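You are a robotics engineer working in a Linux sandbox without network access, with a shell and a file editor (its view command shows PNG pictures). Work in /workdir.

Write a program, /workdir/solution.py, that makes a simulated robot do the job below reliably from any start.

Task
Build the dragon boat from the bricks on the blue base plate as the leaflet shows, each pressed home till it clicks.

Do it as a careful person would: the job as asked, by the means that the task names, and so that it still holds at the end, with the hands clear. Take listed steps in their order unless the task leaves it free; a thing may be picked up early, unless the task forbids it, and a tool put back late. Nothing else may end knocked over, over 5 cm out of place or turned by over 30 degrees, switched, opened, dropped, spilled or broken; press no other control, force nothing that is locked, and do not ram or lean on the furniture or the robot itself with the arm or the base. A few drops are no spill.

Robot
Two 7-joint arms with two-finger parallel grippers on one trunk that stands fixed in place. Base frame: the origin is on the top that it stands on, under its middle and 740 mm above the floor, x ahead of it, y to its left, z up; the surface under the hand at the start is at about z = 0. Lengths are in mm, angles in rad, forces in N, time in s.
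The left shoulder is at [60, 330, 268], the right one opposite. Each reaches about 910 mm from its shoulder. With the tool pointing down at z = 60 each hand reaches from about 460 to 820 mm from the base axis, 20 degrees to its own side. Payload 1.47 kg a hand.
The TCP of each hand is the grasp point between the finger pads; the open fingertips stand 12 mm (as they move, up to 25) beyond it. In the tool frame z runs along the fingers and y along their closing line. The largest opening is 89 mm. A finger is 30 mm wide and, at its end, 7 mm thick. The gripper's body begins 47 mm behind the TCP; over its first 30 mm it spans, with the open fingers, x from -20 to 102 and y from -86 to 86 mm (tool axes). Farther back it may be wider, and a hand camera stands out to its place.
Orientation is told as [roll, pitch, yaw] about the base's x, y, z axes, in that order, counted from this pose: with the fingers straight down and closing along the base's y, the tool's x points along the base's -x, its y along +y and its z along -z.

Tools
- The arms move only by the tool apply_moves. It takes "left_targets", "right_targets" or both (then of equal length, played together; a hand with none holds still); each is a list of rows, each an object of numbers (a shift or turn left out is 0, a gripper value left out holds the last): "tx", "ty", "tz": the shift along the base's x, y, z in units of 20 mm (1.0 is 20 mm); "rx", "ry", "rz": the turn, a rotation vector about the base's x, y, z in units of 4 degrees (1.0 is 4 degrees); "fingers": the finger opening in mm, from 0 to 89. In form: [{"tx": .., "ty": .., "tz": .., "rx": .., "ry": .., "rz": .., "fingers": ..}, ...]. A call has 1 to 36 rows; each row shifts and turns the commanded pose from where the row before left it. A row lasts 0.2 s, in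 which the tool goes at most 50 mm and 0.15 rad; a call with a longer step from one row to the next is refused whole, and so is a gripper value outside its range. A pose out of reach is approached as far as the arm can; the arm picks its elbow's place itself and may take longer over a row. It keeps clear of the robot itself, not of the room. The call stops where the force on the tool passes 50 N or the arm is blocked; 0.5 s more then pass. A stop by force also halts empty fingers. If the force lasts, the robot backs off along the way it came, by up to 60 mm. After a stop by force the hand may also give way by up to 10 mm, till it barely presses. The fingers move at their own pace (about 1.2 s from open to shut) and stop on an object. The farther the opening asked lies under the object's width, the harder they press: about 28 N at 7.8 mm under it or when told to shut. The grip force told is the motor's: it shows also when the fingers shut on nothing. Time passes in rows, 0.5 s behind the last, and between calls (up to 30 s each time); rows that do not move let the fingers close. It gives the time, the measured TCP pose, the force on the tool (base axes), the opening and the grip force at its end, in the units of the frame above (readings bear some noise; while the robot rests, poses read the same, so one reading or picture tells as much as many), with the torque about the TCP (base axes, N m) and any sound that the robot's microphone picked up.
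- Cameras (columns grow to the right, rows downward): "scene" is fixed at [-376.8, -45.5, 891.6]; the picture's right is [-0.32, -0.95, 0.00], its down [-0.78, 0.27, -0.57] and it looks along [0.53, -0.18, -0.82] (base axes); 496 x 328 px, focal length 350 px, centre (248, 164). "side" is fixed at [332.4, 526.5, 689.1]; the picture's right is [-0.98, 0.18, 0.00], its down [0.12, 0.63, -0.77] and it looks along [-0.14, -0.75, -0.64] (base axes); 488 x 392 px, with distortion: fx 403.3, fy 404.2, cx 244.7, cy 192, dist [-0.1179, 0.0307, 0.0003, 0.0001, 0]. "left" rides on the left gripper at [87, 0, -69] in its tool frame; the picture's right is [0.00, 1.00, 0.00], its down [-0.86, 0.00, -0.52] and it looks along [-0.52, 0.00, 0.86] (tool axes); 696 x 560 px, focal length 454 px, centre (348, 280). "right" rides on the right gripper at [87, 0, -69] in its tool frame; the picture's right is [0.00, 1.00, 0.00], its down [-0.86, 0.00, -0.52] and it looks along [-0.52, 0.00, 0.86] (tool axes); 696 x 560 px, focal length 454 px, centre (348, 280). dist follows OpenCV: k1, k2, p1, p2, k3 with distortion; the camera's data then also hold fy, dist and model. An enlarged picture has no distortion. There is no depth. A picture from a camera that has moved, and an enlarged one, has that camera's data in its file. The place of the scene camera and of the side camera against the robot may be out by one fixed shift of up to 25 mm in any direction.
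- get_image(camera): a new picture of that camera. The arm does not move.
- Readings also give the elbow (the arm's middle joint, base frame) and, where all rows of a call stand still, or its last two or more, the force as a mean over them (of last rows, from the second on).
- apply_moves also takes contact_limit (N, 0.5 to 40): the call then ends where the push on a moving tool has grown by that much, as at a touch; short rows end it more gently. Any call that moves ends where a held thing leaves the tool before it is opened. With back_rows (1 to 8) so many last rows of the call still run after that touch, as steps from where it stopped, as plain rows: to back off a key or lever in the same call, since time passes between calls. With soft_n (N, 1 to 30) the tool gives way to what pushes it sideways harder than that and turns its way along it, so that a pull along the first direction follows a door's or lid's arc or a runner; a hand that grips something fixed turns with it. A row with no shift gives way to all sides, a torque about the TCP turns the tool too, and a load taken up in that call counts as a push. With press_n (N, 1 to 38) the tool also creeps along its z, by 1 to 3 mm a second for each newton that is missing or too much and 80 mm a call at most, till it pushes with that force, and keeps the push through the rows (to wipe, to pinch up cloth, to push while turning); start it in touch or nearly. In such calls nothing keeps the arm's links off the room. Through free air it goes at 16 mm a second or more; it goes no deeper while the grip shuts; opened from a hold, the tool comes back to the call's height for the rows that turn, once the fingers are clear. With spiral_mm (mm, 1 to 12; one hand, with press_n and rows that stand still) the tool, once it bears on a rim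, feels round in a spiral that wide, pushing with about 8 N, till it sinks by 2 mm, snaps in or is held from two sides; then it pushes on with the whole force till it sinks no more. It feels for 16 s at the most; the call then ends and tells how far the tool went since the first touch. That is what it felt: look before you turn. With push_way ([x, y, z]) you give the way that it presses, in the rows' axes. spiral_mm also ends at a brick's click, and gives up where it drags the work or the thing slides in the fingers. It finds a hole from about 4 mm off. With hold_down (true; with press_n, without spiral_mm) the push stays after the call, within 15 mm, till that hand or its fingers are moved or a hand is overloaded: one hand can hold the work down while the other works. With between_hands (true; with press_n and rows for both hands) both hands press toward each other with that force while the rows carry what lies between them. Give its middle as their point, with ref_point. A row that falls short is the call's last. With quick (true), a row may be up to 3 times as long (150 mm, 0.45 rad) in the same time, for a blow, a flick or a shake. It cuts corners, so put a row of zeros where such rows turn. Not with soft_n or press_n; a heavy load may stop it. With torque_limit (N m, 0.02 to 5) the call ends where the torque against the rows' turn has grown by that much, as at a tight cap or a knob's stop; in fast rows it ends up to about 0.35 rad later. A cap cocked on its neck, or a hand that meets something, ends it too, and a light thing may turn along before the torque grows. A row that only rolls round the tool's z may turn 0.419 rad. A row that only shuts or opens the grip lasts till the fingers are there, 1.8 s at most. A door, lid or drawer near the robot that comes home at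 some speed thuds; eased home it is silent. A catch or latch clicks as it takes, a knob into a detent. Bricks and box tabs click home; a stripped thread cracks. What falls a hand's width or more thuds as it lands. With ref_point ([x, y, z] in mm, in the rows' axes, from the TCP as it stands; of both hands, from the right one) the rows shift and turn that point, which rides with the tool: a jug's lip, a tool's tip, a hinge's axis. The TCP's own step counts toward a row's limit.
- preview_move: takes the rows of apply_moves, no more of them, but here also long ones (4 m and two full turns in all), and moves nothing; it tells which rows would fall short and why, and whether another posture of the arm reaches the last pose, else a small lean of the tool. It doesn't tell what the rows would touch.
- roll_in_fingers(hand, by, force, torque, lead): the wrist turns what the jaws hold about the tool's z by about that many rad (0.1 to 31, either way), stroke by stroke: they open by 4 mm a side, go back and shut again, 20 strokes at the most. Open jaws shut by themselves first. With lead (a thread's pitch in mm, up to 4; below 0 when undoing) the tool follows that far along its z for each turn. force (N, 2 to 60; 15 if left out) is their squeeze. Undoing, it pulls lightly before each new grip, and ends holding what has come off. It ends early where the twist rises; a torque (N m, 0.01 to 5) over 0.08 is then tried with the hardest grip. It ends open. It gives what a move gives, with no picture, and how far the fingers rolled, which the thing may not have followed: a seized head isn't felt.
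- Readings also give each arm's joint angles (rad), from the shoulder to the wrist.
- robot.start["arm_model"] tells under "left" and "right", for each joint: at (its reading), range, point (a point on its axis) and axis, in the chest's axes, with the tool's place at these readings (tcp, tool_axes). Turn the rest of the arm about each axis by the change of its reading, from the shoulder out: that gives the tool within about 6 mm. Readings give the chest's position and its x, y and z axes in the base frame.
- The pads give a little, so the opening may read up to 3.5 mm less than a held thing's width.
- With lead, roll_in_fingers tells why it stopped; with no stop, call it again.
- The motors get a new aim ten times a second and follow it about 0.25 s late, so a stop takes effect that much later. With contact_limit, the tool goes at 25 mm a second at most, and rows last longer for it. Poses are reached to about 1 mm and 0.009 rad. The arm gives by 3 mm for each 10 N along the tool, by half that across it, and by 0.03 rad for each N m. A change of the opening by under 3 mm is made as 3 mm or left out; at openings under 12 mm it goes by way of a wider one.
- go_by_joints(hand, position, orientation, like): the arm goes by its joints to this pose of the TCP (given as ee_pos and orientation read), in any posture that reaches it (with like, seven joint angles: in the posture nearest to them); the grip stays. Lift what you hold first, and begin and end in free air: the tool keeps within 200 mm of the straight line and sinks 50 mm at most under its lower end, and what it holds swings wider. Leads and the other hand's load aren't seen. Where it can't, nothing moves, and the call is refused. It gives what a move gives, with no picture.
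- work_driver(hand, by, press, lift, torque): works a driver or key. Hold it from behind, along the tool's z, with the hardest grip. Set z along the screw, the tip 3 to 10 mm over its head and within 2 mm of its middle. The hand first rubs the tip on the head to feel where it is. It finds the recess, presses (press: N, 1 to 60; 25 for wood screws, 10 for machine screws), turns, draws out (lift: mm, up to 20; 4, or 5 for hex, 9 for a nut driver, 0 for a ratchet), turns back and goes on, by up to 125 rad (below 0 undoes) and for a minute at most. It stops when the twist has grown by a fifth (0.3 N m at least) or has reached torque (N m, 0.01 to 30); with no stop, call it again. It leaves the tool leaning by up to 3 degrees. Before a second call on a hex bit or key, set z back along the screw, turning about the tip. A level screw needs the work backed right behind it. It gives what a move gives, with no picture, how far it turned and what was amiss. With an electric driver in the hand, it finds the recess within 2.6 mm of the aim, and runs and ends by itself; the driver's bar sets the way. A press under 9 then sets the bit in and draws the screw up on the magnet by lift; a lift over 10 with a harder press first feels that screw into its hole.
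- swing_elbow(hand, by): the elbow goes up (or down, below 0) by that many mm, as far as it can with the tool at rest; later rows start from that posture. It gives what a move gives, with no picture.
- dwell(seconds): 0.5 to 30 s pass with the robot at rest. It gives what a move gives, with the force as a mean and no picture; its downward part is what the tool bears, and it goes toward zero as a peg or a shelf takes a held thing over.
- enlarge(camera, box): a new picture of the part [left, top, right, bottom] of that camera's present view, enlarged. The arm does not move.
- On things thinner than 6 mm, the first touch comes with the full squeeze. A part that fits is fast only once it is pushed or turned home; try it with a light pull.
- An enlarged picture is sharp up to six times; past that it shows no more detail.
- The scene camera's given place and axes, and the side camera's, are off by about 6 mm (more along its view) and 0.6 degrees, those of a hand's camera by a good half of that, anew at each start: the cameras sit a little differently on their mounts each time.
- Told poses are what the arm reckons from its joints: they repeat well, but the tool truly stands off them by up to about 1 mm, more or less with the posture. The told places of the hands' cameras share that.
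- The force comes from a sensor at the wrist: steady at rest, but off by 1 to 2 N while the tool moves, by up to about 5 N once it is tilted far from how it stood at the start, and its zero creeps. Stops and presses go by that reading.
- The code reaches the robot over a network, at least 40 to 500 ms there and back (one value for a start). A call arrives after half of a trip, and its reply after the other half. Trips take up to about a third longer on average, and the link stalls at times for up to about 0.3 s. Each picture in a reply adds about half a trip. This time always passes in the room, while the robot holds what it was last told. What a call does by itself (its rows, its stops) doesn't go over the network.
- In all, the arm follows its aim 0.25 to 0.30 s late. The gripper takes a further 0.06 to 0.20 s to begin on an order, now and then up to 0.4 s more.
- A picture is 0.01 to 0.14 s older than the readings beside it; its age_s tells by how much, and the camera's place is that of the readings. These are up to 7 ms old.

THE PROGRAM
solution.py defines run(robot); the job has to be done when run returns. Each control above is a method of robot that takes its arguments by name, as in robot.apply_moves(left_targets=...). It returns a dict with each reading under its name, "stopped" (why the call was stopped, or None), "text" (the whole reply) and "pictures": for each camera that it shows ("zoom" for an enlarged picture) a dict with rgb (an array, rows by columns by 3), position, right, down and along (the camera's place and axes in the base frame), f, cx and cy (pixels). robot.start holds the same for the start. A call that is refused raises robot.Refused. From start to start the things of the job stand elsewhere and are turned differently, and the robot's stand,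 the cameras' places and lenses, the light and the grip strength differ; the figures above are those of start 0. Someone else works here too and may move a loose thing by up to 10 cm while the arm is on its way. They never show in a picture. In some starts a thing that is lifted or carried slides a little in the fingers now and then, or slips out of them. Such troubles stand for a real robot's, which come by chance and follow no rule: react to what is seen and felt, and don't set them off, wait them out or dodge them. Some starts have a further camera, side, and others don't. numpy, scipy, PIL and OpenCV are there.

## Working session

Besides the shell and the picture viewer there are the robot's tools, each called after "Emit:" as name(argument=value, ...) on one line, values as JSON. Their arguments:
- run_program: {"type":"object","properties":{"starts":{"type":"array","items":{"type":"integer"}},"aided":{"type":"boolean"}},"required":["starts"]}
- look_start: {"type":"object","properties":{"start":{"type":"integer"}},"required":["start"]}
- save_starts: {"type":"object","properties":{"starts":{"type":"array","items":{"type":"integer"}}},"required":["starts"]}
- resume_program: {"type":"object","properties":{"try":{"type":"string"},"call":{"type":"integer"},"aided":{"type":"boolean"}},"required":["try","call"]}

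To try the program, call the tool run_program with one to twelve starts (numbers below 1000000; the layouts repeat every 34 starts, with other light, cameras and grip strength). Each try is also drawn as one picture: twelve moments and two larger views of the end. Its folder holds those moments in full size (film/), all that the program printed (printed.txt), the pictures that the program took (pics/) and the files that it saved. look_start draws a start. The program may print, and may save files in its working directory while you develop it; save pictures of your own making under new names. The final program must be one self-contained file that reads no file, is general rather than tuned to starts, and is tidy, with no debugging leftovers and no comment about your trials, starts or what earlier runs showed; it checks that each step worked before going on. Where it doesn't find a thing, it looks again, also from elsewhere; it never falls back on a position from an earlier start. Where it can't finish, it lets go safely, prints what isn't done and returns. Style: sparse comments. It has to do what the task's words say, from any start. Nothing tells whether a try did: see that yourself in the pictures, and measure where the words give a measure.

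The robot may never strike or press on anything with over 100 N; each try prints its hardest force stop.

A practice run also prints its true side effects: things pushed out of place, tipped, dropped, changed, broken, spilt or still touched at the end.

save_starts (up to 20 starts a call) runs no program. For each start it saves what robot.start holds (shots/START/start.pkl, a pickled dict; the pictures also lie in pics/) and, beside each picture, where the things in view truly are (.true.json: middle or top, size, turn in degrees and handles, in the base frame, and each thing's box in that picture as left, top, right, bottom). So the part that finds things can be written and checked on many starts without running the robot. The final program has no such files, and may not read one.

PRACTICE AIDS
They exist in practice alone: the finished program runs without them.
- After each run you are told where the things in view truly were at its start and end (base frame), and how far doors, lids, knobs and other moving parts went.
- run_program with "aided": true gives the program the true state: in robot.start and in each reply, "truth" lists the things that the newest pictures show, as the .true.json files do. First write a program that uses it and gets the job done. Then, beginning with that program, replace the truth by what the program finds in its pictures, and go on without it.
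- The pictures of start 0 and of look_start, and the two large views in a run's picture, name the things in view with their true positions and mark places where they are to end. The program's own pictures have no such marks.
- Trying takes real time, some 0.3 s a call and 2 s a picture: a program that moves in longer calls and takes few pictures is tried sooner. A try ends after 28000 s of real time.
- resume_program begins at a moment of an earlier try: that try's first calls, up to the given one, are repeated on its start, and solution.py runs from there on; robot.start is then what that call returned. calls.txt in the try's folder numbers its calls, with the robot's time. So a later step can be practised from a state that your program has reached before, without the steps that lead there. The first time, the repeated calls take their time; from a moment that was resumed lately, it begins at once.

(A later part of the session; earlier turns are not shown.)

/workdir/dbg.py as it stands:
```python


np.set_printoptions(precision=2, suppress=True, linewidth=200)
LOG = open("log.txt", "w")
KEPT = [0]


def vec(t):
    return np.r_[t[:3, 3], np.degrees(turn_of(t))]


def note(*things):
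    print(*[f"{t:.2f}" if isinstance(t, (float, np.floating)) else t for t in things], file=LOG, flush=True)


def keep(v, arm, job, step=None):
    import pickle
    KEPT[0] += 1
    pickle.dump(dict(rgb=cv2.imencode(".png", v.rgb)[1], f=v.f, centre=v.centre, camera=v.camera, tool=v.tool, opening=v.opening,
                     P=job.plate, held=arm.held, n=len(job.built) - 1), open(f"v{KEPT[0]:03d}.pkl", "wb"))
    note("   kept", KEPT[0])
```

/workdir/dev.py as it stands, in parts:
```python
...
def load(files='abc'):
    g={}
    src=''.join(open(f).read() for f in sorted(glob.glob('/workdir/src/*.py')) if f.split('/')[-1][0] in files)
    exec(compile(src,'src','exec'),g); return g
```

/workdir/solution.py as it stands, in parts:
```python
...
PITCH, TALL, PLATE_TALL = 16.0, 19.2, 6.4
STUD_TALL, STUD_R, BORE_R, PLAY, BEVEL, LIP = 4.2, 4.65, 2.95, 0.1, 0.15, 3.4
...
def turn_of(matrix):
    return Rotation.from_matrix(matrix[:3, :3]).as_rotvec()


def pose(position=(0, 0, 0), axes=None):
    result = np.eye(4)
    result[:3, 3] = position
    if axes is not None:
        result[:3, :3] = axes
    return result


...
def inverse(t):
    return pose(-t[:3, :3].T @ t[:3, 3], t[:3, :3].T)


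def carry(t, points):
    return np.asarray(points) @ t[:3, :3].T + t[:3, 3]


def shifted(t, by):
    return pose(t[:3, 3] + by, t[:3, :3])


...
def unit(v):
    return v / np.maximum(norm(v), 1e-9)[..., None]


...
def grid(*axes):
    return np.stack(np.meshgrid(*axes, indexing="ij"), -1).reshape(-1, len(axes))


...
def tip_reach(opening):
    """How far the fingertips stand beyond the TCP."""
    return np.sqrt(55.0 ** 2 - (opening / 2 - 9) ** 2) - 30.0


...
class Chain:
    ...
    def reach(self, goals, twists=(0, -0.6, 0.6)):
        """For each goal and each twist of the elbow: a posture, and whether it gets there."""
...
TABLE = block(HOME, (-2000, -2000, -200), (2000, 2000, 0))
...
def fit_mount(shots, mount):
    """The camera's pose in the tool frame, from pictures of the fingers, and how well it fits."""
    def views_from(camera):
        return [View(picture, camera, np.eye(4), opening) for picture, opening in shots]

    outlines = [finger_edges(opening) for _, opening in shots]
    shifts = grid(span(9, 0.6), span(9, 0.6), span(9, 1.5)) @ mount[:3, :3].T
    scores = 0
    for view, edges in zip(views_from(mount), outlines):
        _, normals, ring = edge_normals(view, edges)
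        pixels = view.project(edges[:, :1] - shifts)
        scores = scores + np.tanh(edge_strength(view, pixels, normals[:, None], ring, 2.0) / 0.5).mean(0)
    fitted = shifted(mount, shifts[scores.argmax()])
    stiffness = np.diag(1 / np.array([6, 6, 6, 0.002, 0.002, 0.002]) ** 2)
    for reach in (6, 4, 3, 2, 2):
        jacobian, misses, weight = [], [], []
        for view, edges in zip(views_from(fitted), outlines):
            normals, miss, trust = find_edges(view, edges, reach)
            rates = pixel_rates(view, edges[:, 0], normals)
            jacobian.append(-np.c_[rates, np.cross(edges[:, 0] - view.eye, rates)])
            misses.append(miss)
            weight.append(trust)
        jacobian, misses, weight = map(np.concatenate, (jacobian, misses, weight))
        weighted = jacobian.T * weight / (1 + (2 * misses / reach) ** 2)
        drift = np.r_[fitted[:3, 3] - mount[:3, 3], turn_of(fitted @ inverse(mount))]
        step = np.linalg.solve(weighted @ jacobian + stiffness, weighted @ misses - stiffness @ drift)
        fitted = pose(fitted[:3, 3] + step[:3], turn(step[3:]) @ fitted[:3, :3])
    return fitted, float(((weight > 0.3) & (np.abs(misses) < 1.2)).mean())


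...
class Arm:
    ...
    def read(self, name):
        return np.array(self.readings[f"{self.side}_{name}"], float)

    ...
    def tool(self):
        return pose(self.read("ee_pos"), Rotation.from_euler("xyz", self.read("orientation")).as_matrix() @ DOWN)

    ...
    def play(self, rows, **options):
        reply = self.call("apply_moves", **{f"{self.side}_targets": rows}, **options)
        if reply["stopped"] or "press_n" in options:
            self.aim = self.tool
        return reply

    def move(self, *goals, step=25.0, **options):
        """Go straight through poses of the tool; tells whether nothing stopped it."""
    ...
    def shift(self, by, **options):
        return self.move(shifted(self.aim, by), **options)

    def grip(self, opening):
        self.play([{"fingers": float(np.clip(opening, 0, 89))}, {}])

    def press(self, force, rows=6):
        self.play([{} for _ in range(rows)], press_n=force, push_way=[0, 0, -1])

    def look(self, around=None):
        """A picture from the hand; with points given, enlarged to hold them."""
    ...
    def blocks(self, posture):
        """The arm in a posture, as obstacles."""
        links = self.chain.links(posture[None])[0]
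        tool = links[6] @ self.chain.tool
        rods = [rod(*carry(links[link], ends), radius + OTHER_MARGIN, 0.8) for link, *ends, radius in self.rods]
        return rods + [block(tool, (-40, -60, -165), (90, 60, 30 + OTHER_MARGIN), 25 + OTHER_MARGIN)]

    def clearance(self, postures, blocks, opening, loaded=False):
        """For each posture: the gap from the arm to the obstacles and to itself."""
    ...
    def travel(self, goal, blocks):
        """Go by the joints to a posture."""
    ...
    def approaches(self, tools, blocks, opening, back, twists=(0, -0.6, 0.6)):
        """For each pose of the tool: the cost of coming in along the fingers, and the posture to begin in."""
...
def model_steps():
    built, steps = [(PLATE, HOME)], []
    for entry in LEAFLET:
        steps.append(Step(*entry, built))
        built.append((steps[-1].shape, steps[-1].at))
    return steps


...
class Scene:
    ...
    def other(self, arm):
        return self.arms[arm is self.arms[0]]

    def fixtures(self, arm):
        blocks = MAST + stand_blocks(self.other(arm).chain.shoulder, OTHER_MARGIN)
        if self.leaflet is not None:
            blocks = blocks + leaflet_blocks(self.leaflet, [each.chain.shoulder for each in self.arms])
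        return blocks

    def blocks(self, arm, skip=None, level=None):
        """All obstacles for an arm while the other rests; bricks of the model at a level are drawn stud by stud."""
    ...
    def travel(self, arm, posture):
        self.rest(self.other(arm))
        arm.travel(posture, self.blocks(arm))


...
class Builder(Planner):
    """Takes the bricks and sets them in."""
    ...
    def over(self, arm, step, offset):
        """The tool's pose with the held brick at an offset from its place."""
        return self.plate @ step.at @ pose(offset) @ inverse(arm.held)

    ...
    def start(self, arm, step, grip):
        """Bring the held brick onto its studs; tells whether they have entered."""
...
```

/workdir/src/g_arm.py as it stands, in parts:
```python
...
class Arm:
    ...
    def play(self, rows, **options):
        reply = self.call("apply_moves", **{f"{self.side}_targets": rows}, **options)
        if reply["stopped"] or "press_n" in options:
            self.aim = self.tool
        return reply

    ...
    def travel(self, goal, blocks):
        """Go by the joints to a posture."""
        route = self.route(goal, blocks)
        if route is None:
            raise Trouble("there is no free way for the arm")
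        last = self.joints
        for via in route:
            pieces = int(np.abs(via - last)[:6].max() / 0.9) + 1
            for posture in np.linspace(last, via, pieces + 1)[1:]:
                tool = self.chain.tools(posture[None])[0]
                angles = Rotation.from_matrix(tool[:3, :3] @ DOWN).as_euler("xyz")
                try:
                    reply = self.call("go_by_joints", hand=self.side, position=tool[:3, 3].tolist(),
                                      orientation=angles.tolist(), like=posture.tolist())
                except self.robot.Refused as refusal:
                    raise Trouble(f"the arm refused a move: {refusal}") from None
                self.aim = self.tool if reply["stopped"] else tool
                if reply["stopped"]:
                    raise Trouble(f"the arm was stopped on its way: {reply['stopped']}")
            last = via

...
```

View /workdir/o.png

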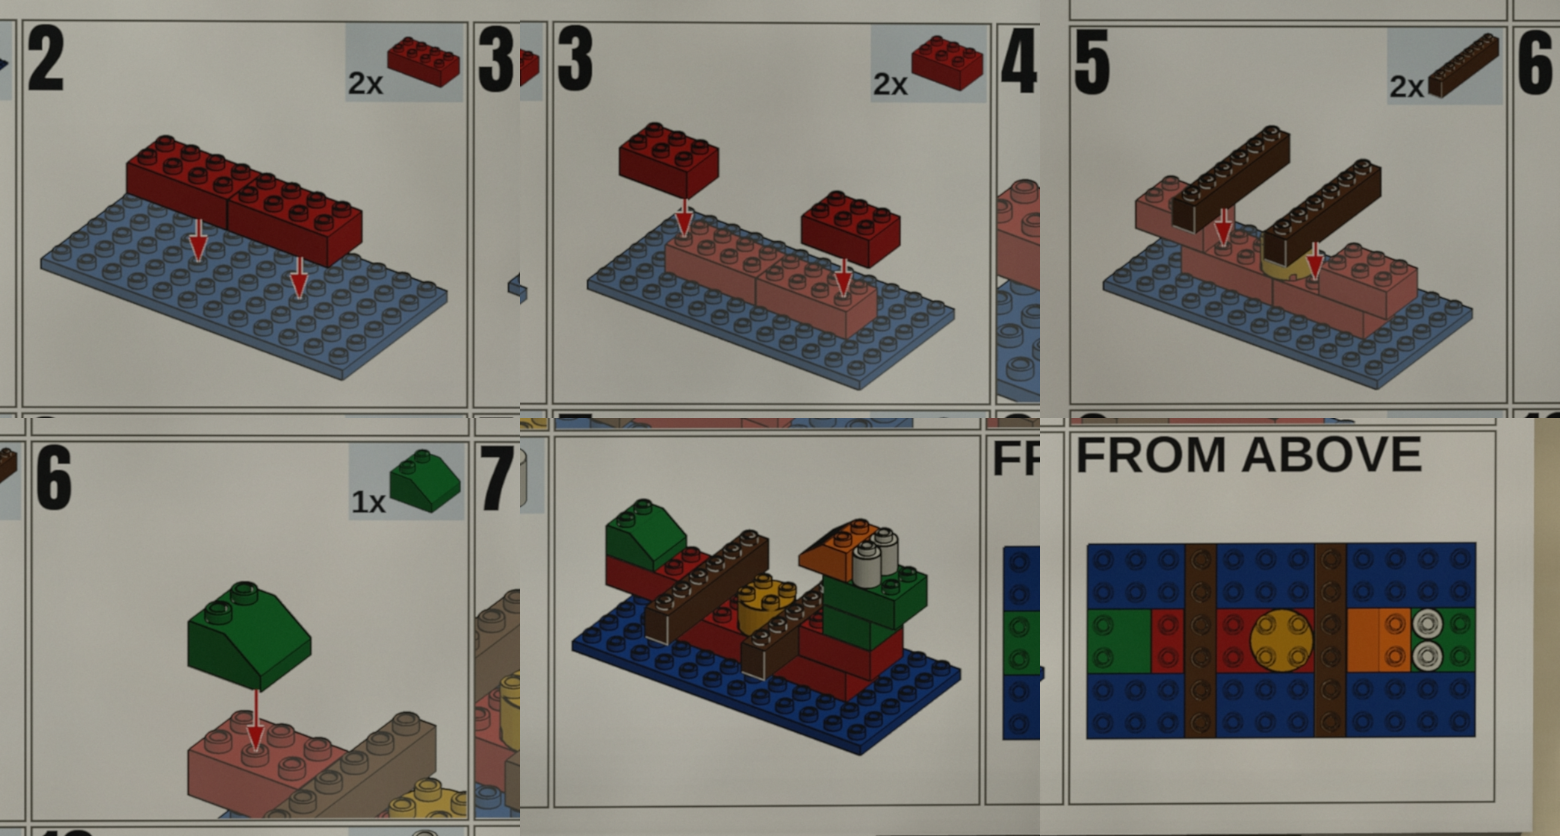

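```bash
cd /workdir && grep -e STEP -e press runs/019_start5/log.txt | cut -c1-100 | head -42; awk '{print $1,$2,$4}' runs/019_start1/calls.txt | sed -n 285,345p | tr '\n' ';' | sed 's/apply_moves/m/g; s/go_by_joints/J/g'
```

```text
STEP red two-by-four left 1.63 lean 0 [  0.     0.    31.57   0.   180.     0.  ] False
press 12 [-2.4  2.5 12. ] False [ 0.49 -0.75 -3.11 -0.98  0.47  0.02]
press 18 [-2.5  3.9 16.6] False [ 1.39 -1.57 -2.91 -0.98  0.59  0.02]
press 24 [-3.6  4.6 23.9] True [ 2.25 -1.98  0.69 -0.76  0.87  0.02]
STEP red two-by-four left 4.50 lean -0.20 [ -4.88   0.    33.46   0.   168.54   0.  ] False
press 12 [-2.3  1.9 11.4] False [ 0.6  -0.69 -2.8   0.55 -0.22 -0.11]
press 18 [-3.7  4.1 18.2] False [ 0.91 -0.92 -2.66  0.55 -0.28 -0.11]
press 24 [-3.5  5.3 22.9] True [ 1.97 -1.17  0.7   0.55 -0.22 -0.11]
STEP red two-by-three right 1.56 lean 0 [ 16.    -0.    31.57 180.    -0.     0.  ] False
press 12 [-2.  -2.6 11.7] True [ 0.55  0.58  0.18 -0.7  -0.12 -0.07]
STEP red two-by-three left 3.23 lean -0.20 [-12.88   0.    33.46   0.   168.54   0.  ] False
press 12 [-1.7  3.1 11.9] True [ 1.05 -0.88 -0.31 -0.34 -0.23  0.16]
STEP yellow round right 5.44 lean 0 [  9.5   -0.    31.57 180.    -0.     0.  ] False
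press 12 [-1.4 -2.  11.7] False [ 0.81 -0.21  0.69 -0.78 -1.23 -0.1 ]
press 18 [-2.8 -4.4 18.2] True [ 0.94 -0.02  0.89 -0.67 -1.34 -0.1 ]
STEP brown one-by-six right 4.59 lean 0 [-35.     0.    31.99 180.    -0.     0.  ] False
finger press 12 [-1.7  2.  12.2] True [-1.85 -1.32 -0.09 -0.11 -0.11 -0.16]
STEP brown one-by-six right 6.47 lean 0.20 [  39.96    0.     33.87   -0.   -168.54   -0.  ] False
finger press 12 [-2.3 -3.  14. ] True [-1.05  1.98 -0.06 -0.29 -0.    0.04]
STEP green slope left 1.80 lean 0 [  0.     0.    31.57 180.    -0.     0.  ] False
press 12 [-1.8  0.3 11.4] False [-2.2   0.31  0.01 -0.42 -0.57  0.4 ]
press 18 [-2.5 -2.3 15.3] False [-5.36  0.3   4.27 -0.54 -0.79  0.34]
press 24 [-2.3  2.8 21.4] False [-3.86  1.21 14.7  -0.77 -0.8   0.45]
finger press 12 [-0.9 -1.6  8.9] False [ 3.45 -1.17 19.94  0.23  0.29  0.28]
finger press 20 [-2.3 -3.3 16.6] True [ 6.76 -1.29 24.14  0.4   1.2   0.51]
STEP green two-by-two right 4.27 lean -0.20 [   4.88   -0.     33.46 -179.1     0.     17.97] False
press 12 [-1.6 -2.3 10.4] True [ 1.05  1.23 -0.65  0.07  0.48  0.11]
STEP green two-by-three right 3.17 lean 0 [ -8.     0.    31.57 180.    -0.     0.  ] False
press 12 [-1.4 -1.5 10.2] False [ 2.    1.56 -0.15  0.71 -0.09 -0.2 ]
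press 18 [-3.2 -4.1 19.1] True [ 2.63  1.78  0.25  0.49 -0.09 -0.2 ]
STEP orange slope right 1.76 lean 0 [ -8.     0.    31.57   0.   180.     0.  ] False
press 12 [-2.2 -2.9 13.4] True [ 0.2   0.64 -0.57  0.07  0.93 -0.07]
STEP white round right 3.19 lean 0 [  9.5   -0.    31.99 180.    -0.     0.  ] False
press 12 [-0.8  1.4 10.6] False [ 4.02  0.47 -2.8   0.26  0.56  0.02]
press 18 [-1.5  1.4 17.1] False [ 6.34  0.46 -2.08  0.2   0.73  0.07]
press 24 [-1.9  3.5 21.7] False [ 9.22  0.35  2.63  0.03  1.14 -0.04]
finger press 12 [-1.1 -0.2 11.3] False [ 0.46 -2.74  5.2   0.57  0.    0.2 ]
finger press 20 [-2.5  3.1 20.3] False [ 0.46 -6.67  6.    1.2   0.06 -0.02]
finger press 28 [-3.   5.5 28. ] False [  0.64 -10.73   6.8    1.49   0.4   -0.32]
finger press 38 [-3.2  8.6 38.3] False [  0.64 -15.36   8.1    2.12   0.62  -0.44]
STEP white round left 5.95 lean 0 [   7.78    7.78   44.03   68.88 -166.3    -0.  ] True
press 12 [-2.6  2.4 13.7] True [-0.07 -0.54  4.57 -0.14  0.46  0.12]
285 409.3 m;286 410.4 m;287 411.9 m;288 413.4 m;289 413.8 enlarge;290 415.2 m;291 416.3 m;292 417.4 m;293 418.4 m;294 419.5 m;295 419.9 enlarge;296 421.8 m;297 422.1 enlarge;298 423.5 m;299 423.9 enlarge;300 425.9 m;301 427.2 m;302 428.7 J;303 430.4 m;304 430.8 get_image;305 433.1 m;306 435.2 m;307 436.7 m;308 438.7 J;309 440.5 J;310 442.6 m;311 443.0 get_image;312 443.5 enlarge;313 445.2 m;314 447.4 m;315 449.3 m;316 451.0 m;317 451.4 enlarge;318 453.6 J;319 454.0 get_image;320 456.5 m;321 456.8 enlarge;322 459.3 m;323 459.7 enlarge;324 461.9 m;325 463.0 m;326 464.5 m;327 464.9 enlarge;328 466.3 m;329 467.4 m;330 468.5 m;331 470.0 m;332 470.4 enlarge;333 472.8 m;334 475.1 m;335 477.3 m;336 477.6 enlarge;337 479.9 m;338 481.2 m;339 483.9 J;340 486.4 J;341 488.3 J;342 490.9 J;343 492.8 m;344 493.2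 get_image;345 495.5 m;
```

```bash
cd /workdir && cat > xr.py <<'EOF'
import pickle
def revive(robot,start,vfile,side):
    now=robot.start;st=pickle.load(open(f'/workdir/shots/{start}/start.pkl','rb'))
    class W:
        def __getattr__(s,k): return getattr(robot,k)
    w=W();w.start=st;J=Builder(w)
    J.arms[0].readings.update({k:v for k,v in now.items() if k!='pictures'})
    d=pickle.load(open(vfile,'rb'));a=J.arms[side]
    a.mount=inverse(d['tool'])@d['camera'];a.held=d['held'];J.plate=d['P'];steps=model_steps()
    J.built+=[(s.shape,s.at) for s in steps[:d['n']]];step=steps[d['n']];a.load=step.shape
    for b in J.arms: b.aim=b.tool
    return J,a,step
def spy(J,arm,target,eyes):
    tools=[]
    for eye in eyes:
        along=unit(target-np.array(eye,float));right=unit(np.cross(along,Z))
        tools.append(pose(eye,np.c_[right,np.cross(along,right),along])@inverse(arm.mount))
    o=J.other(arm);B=J.fixtures(arm)+o.blocks(o.joints)
    q,ok=arm.chain.reach(np.array(tools),(0,-.6,.6,1.2,-1.2));q=q[ok];q=q[arm.clearance(q,B+[TABLE],89)>25]
    arm.travel(q[0],B)
SN=[0]
def snap(arm,target,r,tag=''):
    v=arm.look(target+grid([-r,r],[-r,r],[-r*.6,r*.6]));SN[0]+=1;im=v.rgb[...,::-1].copy();cv2.putText(im,tag,(10,40),0,1.2,(255,255,255),2);cv2.imwrite(f's{SN[0]:02d}.png',im)
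EOF
cat > e9.py <<'EOF'
def run(robot):
    J,R,step=revive(robot,1,'/workdir/runs/019_start1/v041.pkl',1);L=J.arms[0]
    T=carry(J.plate@step.at,[8,0,-5])
    spy(J,L,T,[(x,y,z) for z in (130,180,240) for x in (60,100,20,140) for y in (130,160,190)]+[(520,y,z) for z in (120,200) for y in (100,150,200)])
    note(L.tool@L.mount);snap(L,T,32,'start')
    seat=J.over(R,step,0*Z)
    for f in (5,7,9,10,11,12,13,14):
        R.press(f);note(f,R.read('ft_force'),R.read('ft_torque'),R.clicked,vec(inverse(seat)@R.tool));snap(L,T,32,f'{f} {R.clicked}')
        if R.clicked: break
    R.grip(40);snap(L,T,32,'open')
EOF
cat src/*.py dbg.py xr.py e9.py > solution.py
cat > sheet.py <<'EOF'
import cv2,numpy as np,sys,glob
fs=sorted(sum([glob.glob(a) for a in sys.argv[3:]],[]));n=int(sys.argv[1]);w=int(sys.argv[2])
ims=[cv2.imread(f) for f in fs];h=int(w*ims[0].shape[0]/ims[0].shape[1]);ims=[cv2.resize(i,(w,h),interpolation=cv2.INTER_AREA) for i in ims]
while len(ims)%n: ims.append(0*ims[0])
cv2.imwrite('o.png',np.vstack([np.hstack(ims[i:i+n]) for i in range(0,len(ims),n)]))
EOF
```

```text
(no output)
```

Emit:
resume_program(try="019_start1", call=332, aided=true)

```text
start 1: the program ran to its end; ended at 509 s after 25 calls; force stops 0; side effects: none; picture: runs/020_start1/film.png
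truly, at the start (base frame, mm): blue base plate middle [303.0, 55.0, 5.0], turned -90.0 degrees; red two-by-four brick middle [282.0, 280.0, 12.0], turned 103.0 degrees; red two-by-four brick middle [335.0, 424.0, 12.0], turned 73.0 degrees; red two-by-three brick middle [297.0, -148.0, 12.0], turned 86.0 degrees; red two-by-three brick middle [336.0, 529.0, 12.0], turned -140.0 degrees; yellow round brick middle [329.0, 190.0, 12.0], turned 140.0 degrees; brown one-by-six brick middle [206.0, 106.0, 12.0], turned -118.0 degrees; brown one-by-six brick middle [162.0, 202.0, 12.0], turned 1.0 degrees; green two-by-two sloped brick middle [110.0, -127.0, 12.0], turned 155.0 degrees; green two-by-two brick middle [483.0, -159.0, 12.0], turned -93.0 degrees; green two-by-three brick middle [190.0, -19.0, 12.0], turned 118.0 degrees; orange two-by-two sloped brick middle [208.0, -190.0, 12.0], turned 33.0 degrees; white round brick middle [277.0, 500.0, 12.0], turned -123.0 degrees; white round brick middle [355.0, 341.0, 12.0], turned 36.0 degrees; leaflet middle [571.0, 144.0, 133.0], turned -89.0 degrees
truly, at the end (base frame, mm): blue base plate middle [313.0, 70.0, 5.0], turned -89.0 degrees; red two-by-four brick middle [314.0, 38.0, 18.0], turned 91.0 degrees; red two-by-four brick middle [313.0, 102.0, 18.0], turned 91.0 degrees; red two-by-three brick middle [315.0, -3.0, 36.0], turned 91.0 degrees; red two-by-three brick middle [313.0, 126.0, 37.0], turned 91.0 degrees; yellow round brick middle [313.0, 70.0, 37.0], turned -179.0 degrees; brown one-by-six brick middle [314.0, 30.0, 37.0], turned 1.0 degrees; brown one-by-six brick middle [313.0, 94.0, 37.0], turned 1.0 degrees; green two-by-two sloped brick middle [315.0, -13.0, 56.0], turned 91.0 degrees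; green two-by-two brick middle [483.0, -159.0, 12.0], turned -93.0 degrees; green two-by-three brick middle [190.0, -19.0, 12.0], turned 118.0 degrees; orange two-by-two sloped brick middle [208.0, -190.0, 12.0], turned 33.0 degrees; white round brick middle [277.0, 500.0, 12.0], turned -123.0 degrees; white round brick middle [355.0, 341.0, 12.0], turned 36.0 degrees; leaflet middle [571.0, 144.0, 133.0], turned -89.0 degrees
```

```bash
cd /workdir && d=$(ls -d runs/020*); cat $d/log.txt; python sheet.py 4 380 "$d/s*.png"
```

```text
[[ -0.47  -0.5    0.72  60.02]
 [ -0.88   0.27  -0.39 130.16]
 [ -0.    -0.82  -0.57 239.75]
 [  0.     0.     0.     1.  ]]
5 [-0.9 -1.6  5.5] [-0.06  0.07  0.  ] False [ 1.45 -0.08 -2.57  0.14  0.63  0.06]
7 [-0.7 -2.   6.3] [-0.06  0.08 -0.01] False [ 0.81 -0.39 -1.37  0.14  0.63  0.06]
9 [-0.1 -3.2  9.3] [-0.02  0.08  0.02] False [ 0.2  -0.91  0.24  0.12  0.57  0.17]
10 [ 0.3 -1.9  8.4] [ 0.07  0.09 -0.04] False [ 0.28 -0.9   0.35  0.14  0.34  0.05]
11 [-1.  -2.8 11.4] [0.07 0.19 0.08] False [ 0.18 -0.91  0.33  0.15  0.23  0.05]
12 [-1.  -3.7 13.1] [ 0.02  0.04 -0.03] False [-0.02 -1.01  0.3   0.2   0.34  0.05]
13 [-1.5 -3.7 13.3] [0.04 0.01 0.04] False [-0.13 -1.11  0.37  0.2   0.23  0.05]
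14 [-1.7 -3.7 13.6] [0.05 0.04 0.1 ] False [-0.33 -1.22  0.34  0.2   0.23  0.05]
```

View /workdir/o.png

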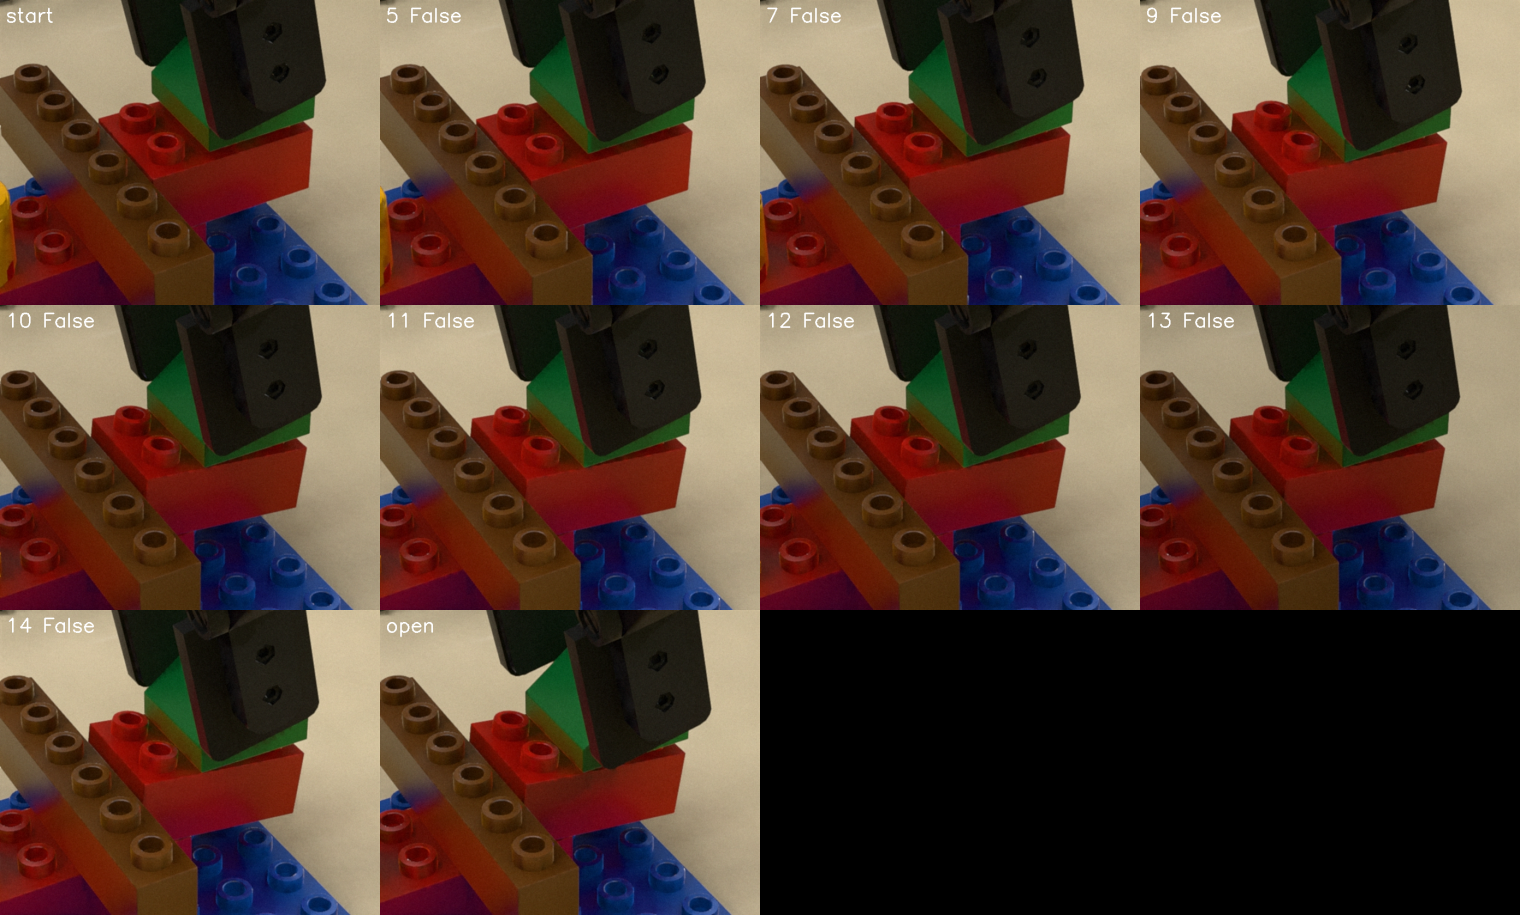

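```bash
cd /workdir
cat >> xr.py <<'EOF'
def seesaw(rise,reach,a,flip):
    """tool pose in slope frame; A contact at x=a on lower studs; B is rise higher, D apart"""
    th=np.arcsin(rise/reach);opening=reach-9.2
    y=np.array([np.cos(th),0,-np.sin(th)]);z=np.array([-np.sin(th),0,-np.cos(th)])
    p=np.array([a,0,STUD_TALL])-y*(opening/2+6.7)-z*tip_reach(opening)
    s=1-2*flip
    return pose(p,np.c_[np.cross(y*s,z),y*s,z]),opening
def heard(r): return [l for l in r['text'].split('\n') if l.startswith('heard')]
EOF
cat > e9.py <<'EOF'
def run(robot):
    J,R,step=revive(robot,1,'/workdir/runs/019_start1/v041.pkl',1);L=J.arms[0]
    S=J.plate@step.at;T=carry(S,[8,0,0])
    spy(J,L,T,[(x,y,z) for z in (130,180,240) for x in (60,100,20,140) for y in (130,160,190)])
    R.grip(38);R.load=None;R.move(R.aim@pose(-Z*70));snap(L,T,36,'open')
    B=J.fixtures(R)+L.blocks(L.joints)
    tools=[S@seesaw(18.7,38.5,25.5,f)[0] for f in (0,1)];op=29.3
    c,q=R.approaches(np.array(tools),B,op,50);note(c);k=c.argmin();R.travel(q[k],B);R.grip(op);note(R.opening)
    t=tools[k];R.move(t@pose(-Z*50),shifted(t,Z*20),shifted(t,Z*6));snap(L,T,36,'above')
    for f in (4,8,12,18,24,30,36):
        r=R.play([{}]*6,press_n=f,push_way=[0,0,-1]);note(f,R.read('ft_force'),R.read('ft_torque'),heard(r),(R.tool[:3,3]-t[:3,3])@S[:3,:3],np.degrees(turn_of(R.tool@inverse(t))@S[:3,:3]),R.opening);snap(L,T,36,f'{f} {R.clicked}')
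    R.shift(Z*20);snap(L,T,36,'up')
EOF
cat src/*.py dbg.py xr.py e9.py > solution.py
```

```text
(no output)
```

Emit:
resume_program(try="019_start1", call=332, aided=true)

```text
start 1: the program ran to its end; ended at 526 s after 29 calls; force stops 0; side effects: boat is still touched; picture: runs/021_start1/film.png
truly, at the start (base frame, mm): blue base plate middle [303.0, 55.0, 5.0], turned -90.0 degrees; red two-by-four brick middle [282.0, 280.0, 12.0], turned 103.0 degrees; red two-by-four brick middle [335.0, 424.0, 12.0], turned 73.0 degrees; red two-by-three brick middle [297.0, -148.0, 12.0], turned 86.0 degrees; red two-by-three brick middle [336.0, 529.0, 12.0], turned -140.0 degrees; yellow round brick middle [329.0, 190.0, 12.0], turned 140.0 degrees; brown one-by-six brick middle [206.0, 106.0, 12.0], turned -118.0 degrees; brown one-by-six brick middle [162.0, 202.0, 12.0], turned 1.0 degrees; green two-by-two sloped brick middle [110.0, -127.0, 12.0], turned 155.0 degrees; green two-by-two brick middle [483.0, -159.0, 12.0], turned -93.0 degrees; green two-by-three brick middle [190.0, -19.0, 12.0], turned 118.0 degrees; orange two-by-two sloped brick middle [208.0, -190.0, 12.0], turned 33.0 degrees; white round brick middle [277.0, 500.0, 12.0], turned -123.0 degrees; white round brick middle [355.0, 341.0, 12.0], turned 36.0 degrees; leaflet middle [571.0, 144.0, 133.0], turned -89.0 degrees
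truly, at the end (base frame, mm): blue base plate middle [314.0, 82.0, 5.0], turned -89.0 degrees; red two-by-four brick middle [315.0, 50.0, 18.0], turned 91.0 degrees; red two-by-four brick middle [313.0, 114.0, 18.0], turned 91.0 degrees; red two-by-three brick middle [316.0, 1.0, 29.0], turned 91.0 degrees; red two-by-three brick middle [313.0, 138.0, 37.0], turned 91.0 degrees; yellow round brick middle [314.0, 82.0, 37.0], turned -179.0 degrees; brown one-by-six brick middle [315.0, 42.0, 37.0], turned 1.0 degrees; brown one-by-six brick middle [314.0, 106.0, 37.0], turned 2.0 degrees; green two-by-two sloped brick middle [316.0, -15.0, 42.0], turned 91.0 degrees; green two-by-two brick middle [483.0, -159.0, 12.0], turned -93.0 degrees; green two-by-three brick middle [190.0, -19.0, 12.0], turned 118.0 degrees; orange two-by-two sloped brick middle [208.0, -190.0, 12.0], turned 33.0 degrees; white round brick middle [277.0, 500.0, 12.0], turned -123.0 degrees; white round brick middle [355.0, 341.0, 12.0], turned 36.0 degrees; leaflet middle [571.0, 144.0, 133.0], turned -89.0 degrees
```

```bash
cd /workdir && d=$(ls -d runs/021*); cat $d/log.txt; python sheet.py 5 300 "$d/s*.png"
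```

```text
[inf inf]
30.00
4 [-0.8 -0.9  5.2] [-0.04  0.04 -0.01] [] [ 0.39 -0.15  0.72] [-0.01 -0.06 -0.25] 30.00
8 [-1.4 -0.9  7.5] [-0.11  0.05 -0.02] [] [ 0.59 -0.25  0.42] [-0.01 -0.06 -0.25] 30.40
12 [-0.1 -2.7  9. ] [-0.13  0.05 -0.02] [] [-0.13 -0.84 -2.58] [-0.01  0.06 -0.36] 31.20
18 [-1.5 -3.  14.3] [-0.16 -0.01 -0.04] [] [  1.09  -1.17 -15.68] [-0.3   0.23 -0.24] 32.80
24 [-3.2 -5.4 23.8] [-0.49 -0.02  0.01] ['heard: click'] [  1.28  -1.57 -17.48] [-0.3   0.63 -0.13] 32.50
30 [-4.7 -5.6 30.7] [-0.72 -0.02 -0.02] [] [  1.77  -1.78 -17.89] [-0.41  0.86 -0.25] 33.20
36 [-5.4 -6.9 35.5] [-0.84  0.02 -0.06] [] [  2.37  -1.99 -18.09] [-0.41  1.03 -0.25] 34.40
```

View /workdir/o.png

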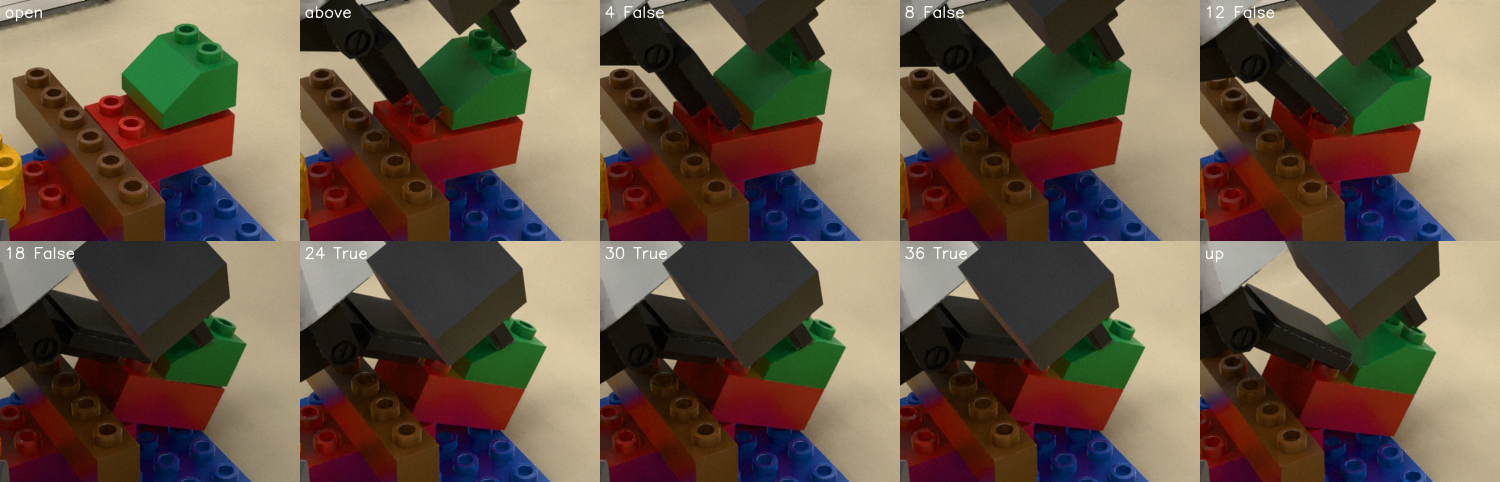

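```bash
cd /workdir
cat >> xr.py <<'EOF'
def rows(n,shift=(0,0,0),spin=(0,0,0)):
    v=np.r_[np.array(shift)/20,np.degrees(spin)/4]/n
    return [dict(zip(("tx","ty","tz","rx","ry","rz"),v.tolist())) for _ in range(n)]
EOF
cat > e9.py <<'EOF'
def run(robot):
    J,R,step=revive(robot,1,'/workdir/runs/019_start1/v041.pkl',1);L=J.arms[0]
    S=J.plate@step.at;T=carry(S,[14,0,0]);A=S[:3,:3]
    spy(J,L,T,[(x,y,z) for z in (130,180,240) for x in (60,100,20,140) for y in (130,160,190)])
    t=J.over(R,step,0*Z)
    def do(tag,rw,**k):
        r=R.play(rw,**k);note(tag,R.read('ft_force')@A,R.read('ft_torque')@A,heard(r),r['stopped'],(R.tool[:3,3]-t[:3,3])@A,np.degrees(turn_of(R.tool@inverse(t))@A));snap(L,T,40,tag)
    P=lambda f:dict(press_n=f,push_way=[0,0,-1])
    do('10',[{}]*6,**P(10));do('20',[{}]*6,**P(20))
    for i in range(3): do('drag',rows(6,A@[3,0,0])+[{}]*2,**P(20))
    ref=(carry(S,[0,0,0])-t[:3,3]).tolist()
    for i in range(3):
        w=0.035*(i+1)
        do('rock',rows(3,A@[1,0,0],A@[w,0,0])+rows(6,A@[2,0,0],A@[-2*w,0,0])+rows(3,A@[1,0,0],A@[w,0,0])+[{}]*2,ref_point=ref,**P(20))
EOF
cat src/*.py dbg.py xr.py e9.py > solution.py
```

```text
(no output)
```

Emit:
resume_program(try="019_start1", call=332, aided=true)

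```text
start 1: the program ran to its end; ended at 521 s after 22 calls; force stops 0; side effects: boat is still touched; boat is still touched; picture: runs/022_start1/film.png
truly, at the start (base frame, mm): blue base plate middle [303.0, 55.0, 5.0], turned -90.0 degrees; red two-by-four brick middle [282.0, 280.0, 12.0], turned 103.0 degrees; red two-by-four brick middle [335.0, 424.0, 12.0], turned 73.0 degrees; red two-by-three brick middle [297.0, -148.0, 12.0], turned 86.0 degrees; red two-by-three brick middle [336.0, 529.0, 12.0], turned -140.0 degrees; yellow round brick middle [329.0, 190.0, 12.0], turned 140.0 degrees; brown one-by-six brick middle [206.0, 106.0, 12.0], turned -118.0 degrees; brown one-by-six brick middle [162.0, 202.0, 12.0], turned 1.0 degrees; green two-by-two sloped brick middle [110.0, -127.0, 12.0], turned 155.0 degrees; green two-by-two brick middle [483.0, -159.0, 12.0], turned -93.0 degrees; green two-by-three brick middle [190.0, -19.0, 12.0], turned 118.0 degrees; orange two-by-two sloped brick middle [208.0, -190.0, 12.0], turned 33.0 degrees; white round brick middle [277.0, 500.0, 12.0], turned -123.0 degrees; white round brick middle [355.0, 341.0, 12.0], turned 36.0 degrees; leaflet middle [571.0, 144.0, 133.0], turned -89.0 degrees
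truly, at the end (base frame, mm): blue base plate middle [315.0, 99.0, 5.0], turned -89.0 degrees; red two-by-four brick middle [316.0, 67.0, 18.0], turned 91.0 degrees; red two-by-four brick middle [314.0, 131.0, 18.0], turned 91.0 degrees; red two-by-three brick middle [317.0, 23.0, 32.0], turned 91.0 degrees; red two-by-three brick middle [314.0, 155.0, 37.0], turned 91.0 degrees; yellow round brick middle [315.0, 99.0, 37.0], turned -179.0 degrees; brown one-by-six brick middle [316.0, 59.0, 37.0], turned 1.0 degrees; brown one-by-six brick middle [315.0, 123.0, 37.0], turned 1.0 degrees; green two-by-two sloped brick middle [317.0, 7.0, 47.0], turned 91.0 degrees; green two-by-two brick middle [483.0, -159.0, 12.0], turned -93.0 degrees; green two-by-three brick middle [190.0, -19.0, 12.0], turned 118.0 degrees; orange two-by-two sloped brick middle [208.0, -190.0, 12.0], turned 33.0 degrees; white round brick middle [277.0, 500.0, 12.0], turned -123.0 degrees; white round brick middle [355.0, 341.0, 12.0], turned 36.0 degrees; leaflet middle [571.0, 144.0, 133.0], turned -89.0 degrees
```

```bash
cd /workdir && d=$(ls -d runs/022*); cat $d/log.txt; python sheet.py 4 300 "$d/s*.png"
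```

```text
10 [-2.75  0.15 10.21] [ 0.07 -0.03 -0.03] ['heard: pop'] None [-0.04 -0.61 -0.3 ] [-0.1   0.34 -0.03]
20 [-4.29  1.38 17.82] [-0.02 -0.04 -0.07] [] None [ 0.73 -2.02 -2.7 ] [-0.21 -0.23 -0.07]
drag [-5.7  -0.   19.93] [ 0.09 -0.   -0.05] [] None [ 3.71 -2.97 -4.52] [-0.1  -0.23 -0.09]
drag [-5.59  0.4  21.03] [ 0.12 -0.08  0.03] [] None [ 6.5  -3.42 -4.73] [-0.21 -0.34 -0.07]
drag [-5.08  0.79 20.33] [ 0.09 -0.16  0.07] [] None [10.4  -3.28 -4.65] [-0.21 -0.57 -0.13]
rock [-4.81 -0.22 18.23] [ 0.01 -0.15  0.04] [] None [13.99 -2.94 -7.87] [-0.32 -0.46 -0.1 ]
rock [-5.79  0.1  20.43] [-0.05 -0.1   0.  ] [] None [ 17.16  -2.69 -13.89] [-0.55 -0.29 -0.12]
rock [-5.99  0.5  20.53] [-0.05  0.02  0.04] [] None [ 20.64  -3.05 -17.5 ] [-0.55 -0.17  0.06]
```

View /workdir/o.png

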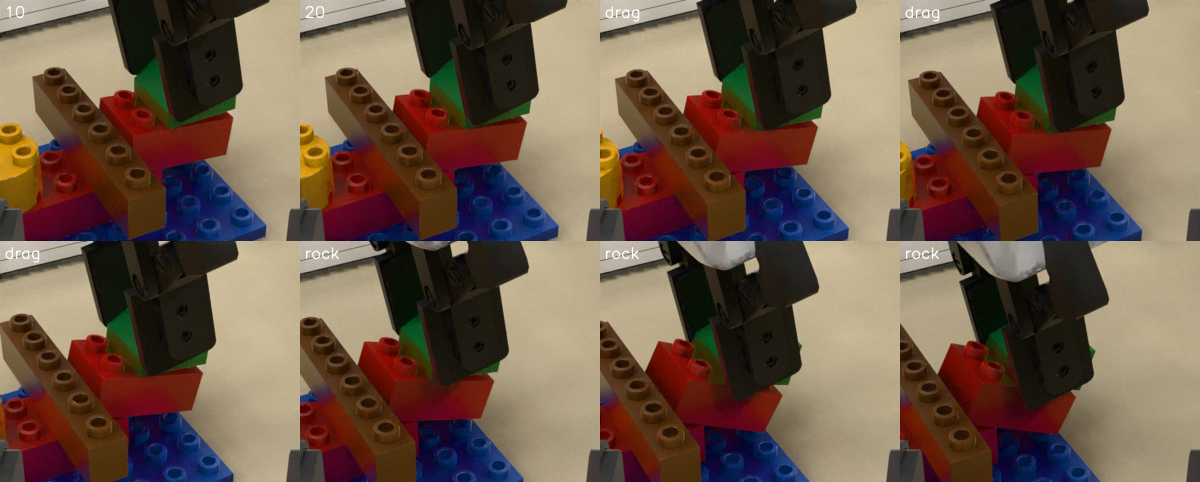

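```bash
cd /workdir
cat >> xr.py <<'EOF'
def pinch(lean,side,flip,x=-4,deep=5):
    z=np.array([0,-side*np.sin(lean),-np.cos(lean)]);c=np.array([0,-side*np.cos(lean),np.sin(lean)])
    low=np.array([x,side*15.9,-TALL]);width=max(31.8*np.cos(lean)+2*TALL*np.sin(lean),28.55*np.cos(lean)+42.6*np.sin(lean))
    y=c*(1-2*flip)
    return pose(low+c*(width/2+1)+z*(deep-tip_reach(width)),np.c_[np.cross(y,z),y,z]),width
EOF
cat > e9.py <<'EOF'
def run(robot):
    J,R,step=revive(robot,1,'/workdir/runs/019_start1/v041.pkl',1);L=J.arms[0]
    S=J.plate@step.at;T=carry(S,[8,0,0]);A=S[:3,:3]
    spy(J,L,T,[(x,y,z) for z in (130,180,240) for x in (60,100,20,140) for y in (130,160,190)])
    R.grip(38);R.load=None;R.move(R.aim@pose(-Z*70))
    B=J.fixtures(R)+L.blocks(L.joints)
    opts=[pinch(LEAN,s,f) for s in (1,-1) for f in (0,1)];w=opts[0][1]
    c,q=R.approaches(np.array([S@o[0] for o in opts]),B,w+14,50);note(c,w);k=c.argmin();R.travel(q[k],B);R.grip(w+14)
    t=S@opts[k][0]
    def do(tag,rw,**k):
        r=R.play(rw,**k);note(tag,R.read('ft_force')@A,R.read('ft_torque')@A,heard(r),r['stopped'],(R.tool[:3,3]-t[:3,3])@A,R.opening,R.read('gripper_force'));snap(L,T,45,tag)
    R.move(t@pose(-Z*50),t);do('at',[{}])
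    for o in (w+5,w+1,w-2,w-5,0,w+14): do(f'{o:.0f}',[{'fingers':o},{},{},{}])
    R.move(t@pose(-Z*60));do('up',[{}])
LEAN=0.62
EOF
cat src/*.py dbg.py xr.py e9.py > solution.py
```

```text
(no output)
```

Emit:
resume_program(try="019_start1", call=332, aided=true)

```text
start 1: the program ran to its end; ended at 526 s after 28 calls; force stops 0; side effects: none; picture: runs/023_start1/film.png
truly, at the start (base frame, mm): blue base plate middle [303.0, 55.0, 5.0], turned -90.0 degrees; red two-by-four brick middle [282.0, 280.0, 12.0], turned 103.0 degrees; red two-by-four brick middle [335.0, 424.0, 12.0], turned 73.0 degrees; red two-by-three brick middle [297.0, -148.0, 12.0], turned 86.0 degrees; red two-by-three brick middle [336.0, 529.0, 12.0], turned -140.0 degrees; yellow round brick middle [329.0, 190.0, 12.0], turned 140.0 degrees; brown one-by-six brick middle [206.0, 106.0, 12.0], turned -118.0 degrees; brown one-by-six brick middle [162.0, 202.0, 12.0], turned 1.0 degrees; green two-by-two sloped brick middle [110.0, -127.0, 12.0], turned 155.0 degrees; green two-by-two brick middle [483.0, -159.0, 12.0], turned -93.0 degrees; green two-by-three brick middle [190.0, -19.0, 12.0], turned 118.0 degrees; orange two-by-two sloped brick middle [208.0, -190.0, 12.0], turned 33.0 degrees; white round brick middle [277.0, 500.0, 12.0], turned -123.0 degrees; white round brick middle [355.0, 341.0, 12.0], turned 36.0 degrees; leaflet middle [571.0, 144.0, 133.0], turned -89.0 degrees
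truly, at the end (base frame, mm): blue base plate middle [311.0, 67.0, 5.0], turned -89.0 degrees; red two-by-four brick middle [312.0, 35.0, 18.0], turned 91.0 degrees; red two-by-four brick middle [311.0, 99.0, 18.0], turned 91.0 degrees; red two-by-three brick middle [313.0, -5.0, 38.0], turned 91.0 degrees; red two-by-three brick middle [311.0, 123.0, 37.0], turned 91.0 degrees; yellow round brick middle [311.0, 67.0, 37.0], turned -179.0 degrees; brown one-by-six brick middle [312.0, 27.0, 37.0], turned 1.0 degrees; brown one-by-six brick middle [311.0, 91.0, 37.0], turned 1.0 degrees; green two-by-two sloped brick middle [314.0, -14.0, 57.0], turned 91.0 degrees; green two-by-two brick middle [483.0, -159.0, 12.0], turned -93.0 degrees; green two-by-three brick middle [190.0, -19.0, 12.0], turned 118.0 degrees; orange two-by-two sloped brick middle [208.0, -190.0, 12.0], turned 33.0 degrees; white round brick middle [277.0, 500.0, 12.0], turned -123.0 degrees; white round brick middle [355.0, 341.0, 12.0], turned 36.0 degrees; leaflet middle [571.0, 144.0, 133.0], turned -89.0 degrees
```

```bash
cd /workdir && d=$(ls -d runs/023*); cat $d/log.txt; python sheet.py 4 300 "$d/s*.png"
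```

```text
[ inf  inf 0.05 0.05] 48.19
at [-0.11 -0.4  -0.1 ] [ 0.05 -0.05 -0.06] [] None [-0.2  -0.01  0.17] 62.40 0.0
53 [-0.21 -0.3  -0.2 ] [ 0.04 -0.05 -0.06] [] None [-0.2  -0.01  0.17] 53.60 0.0
49 [-0.21 -0.3  -0.2 ] [ 0.05 -0.05 -0.06] [] None [-0.2  -0.01  0.07] 49.60 0.1
46 [-0.41 -0.49  0.2 ] [ 0.02 -0.06 -0.05] [] None [-0.3  -0.11  0.17] 49.20 5.3
43 [-0.41 -0.19 -0.4 ] [ 0.02 -0.05 -0.06] [] None [-0.3  -0.11  0.07] 47.60 10.8
0 [ 0.19 -0.6  -0.  ] [-0.02 -0.01 -0.04] ['heard: pop, click'] None [-0.2  -0.11  0.07] 46.40 26.9
62 [-0.01 -0.4  -0.3 ] [ 0.07 -0.03 -0.04] [] None [-0.2  -0.11 -0.03] 62.00 0.1
up [-0.3  0.  -0.5] [ 0.04 -0.07 -0.07] [] None [ -0.22 -35.    48.68] 62.00 0.1
```

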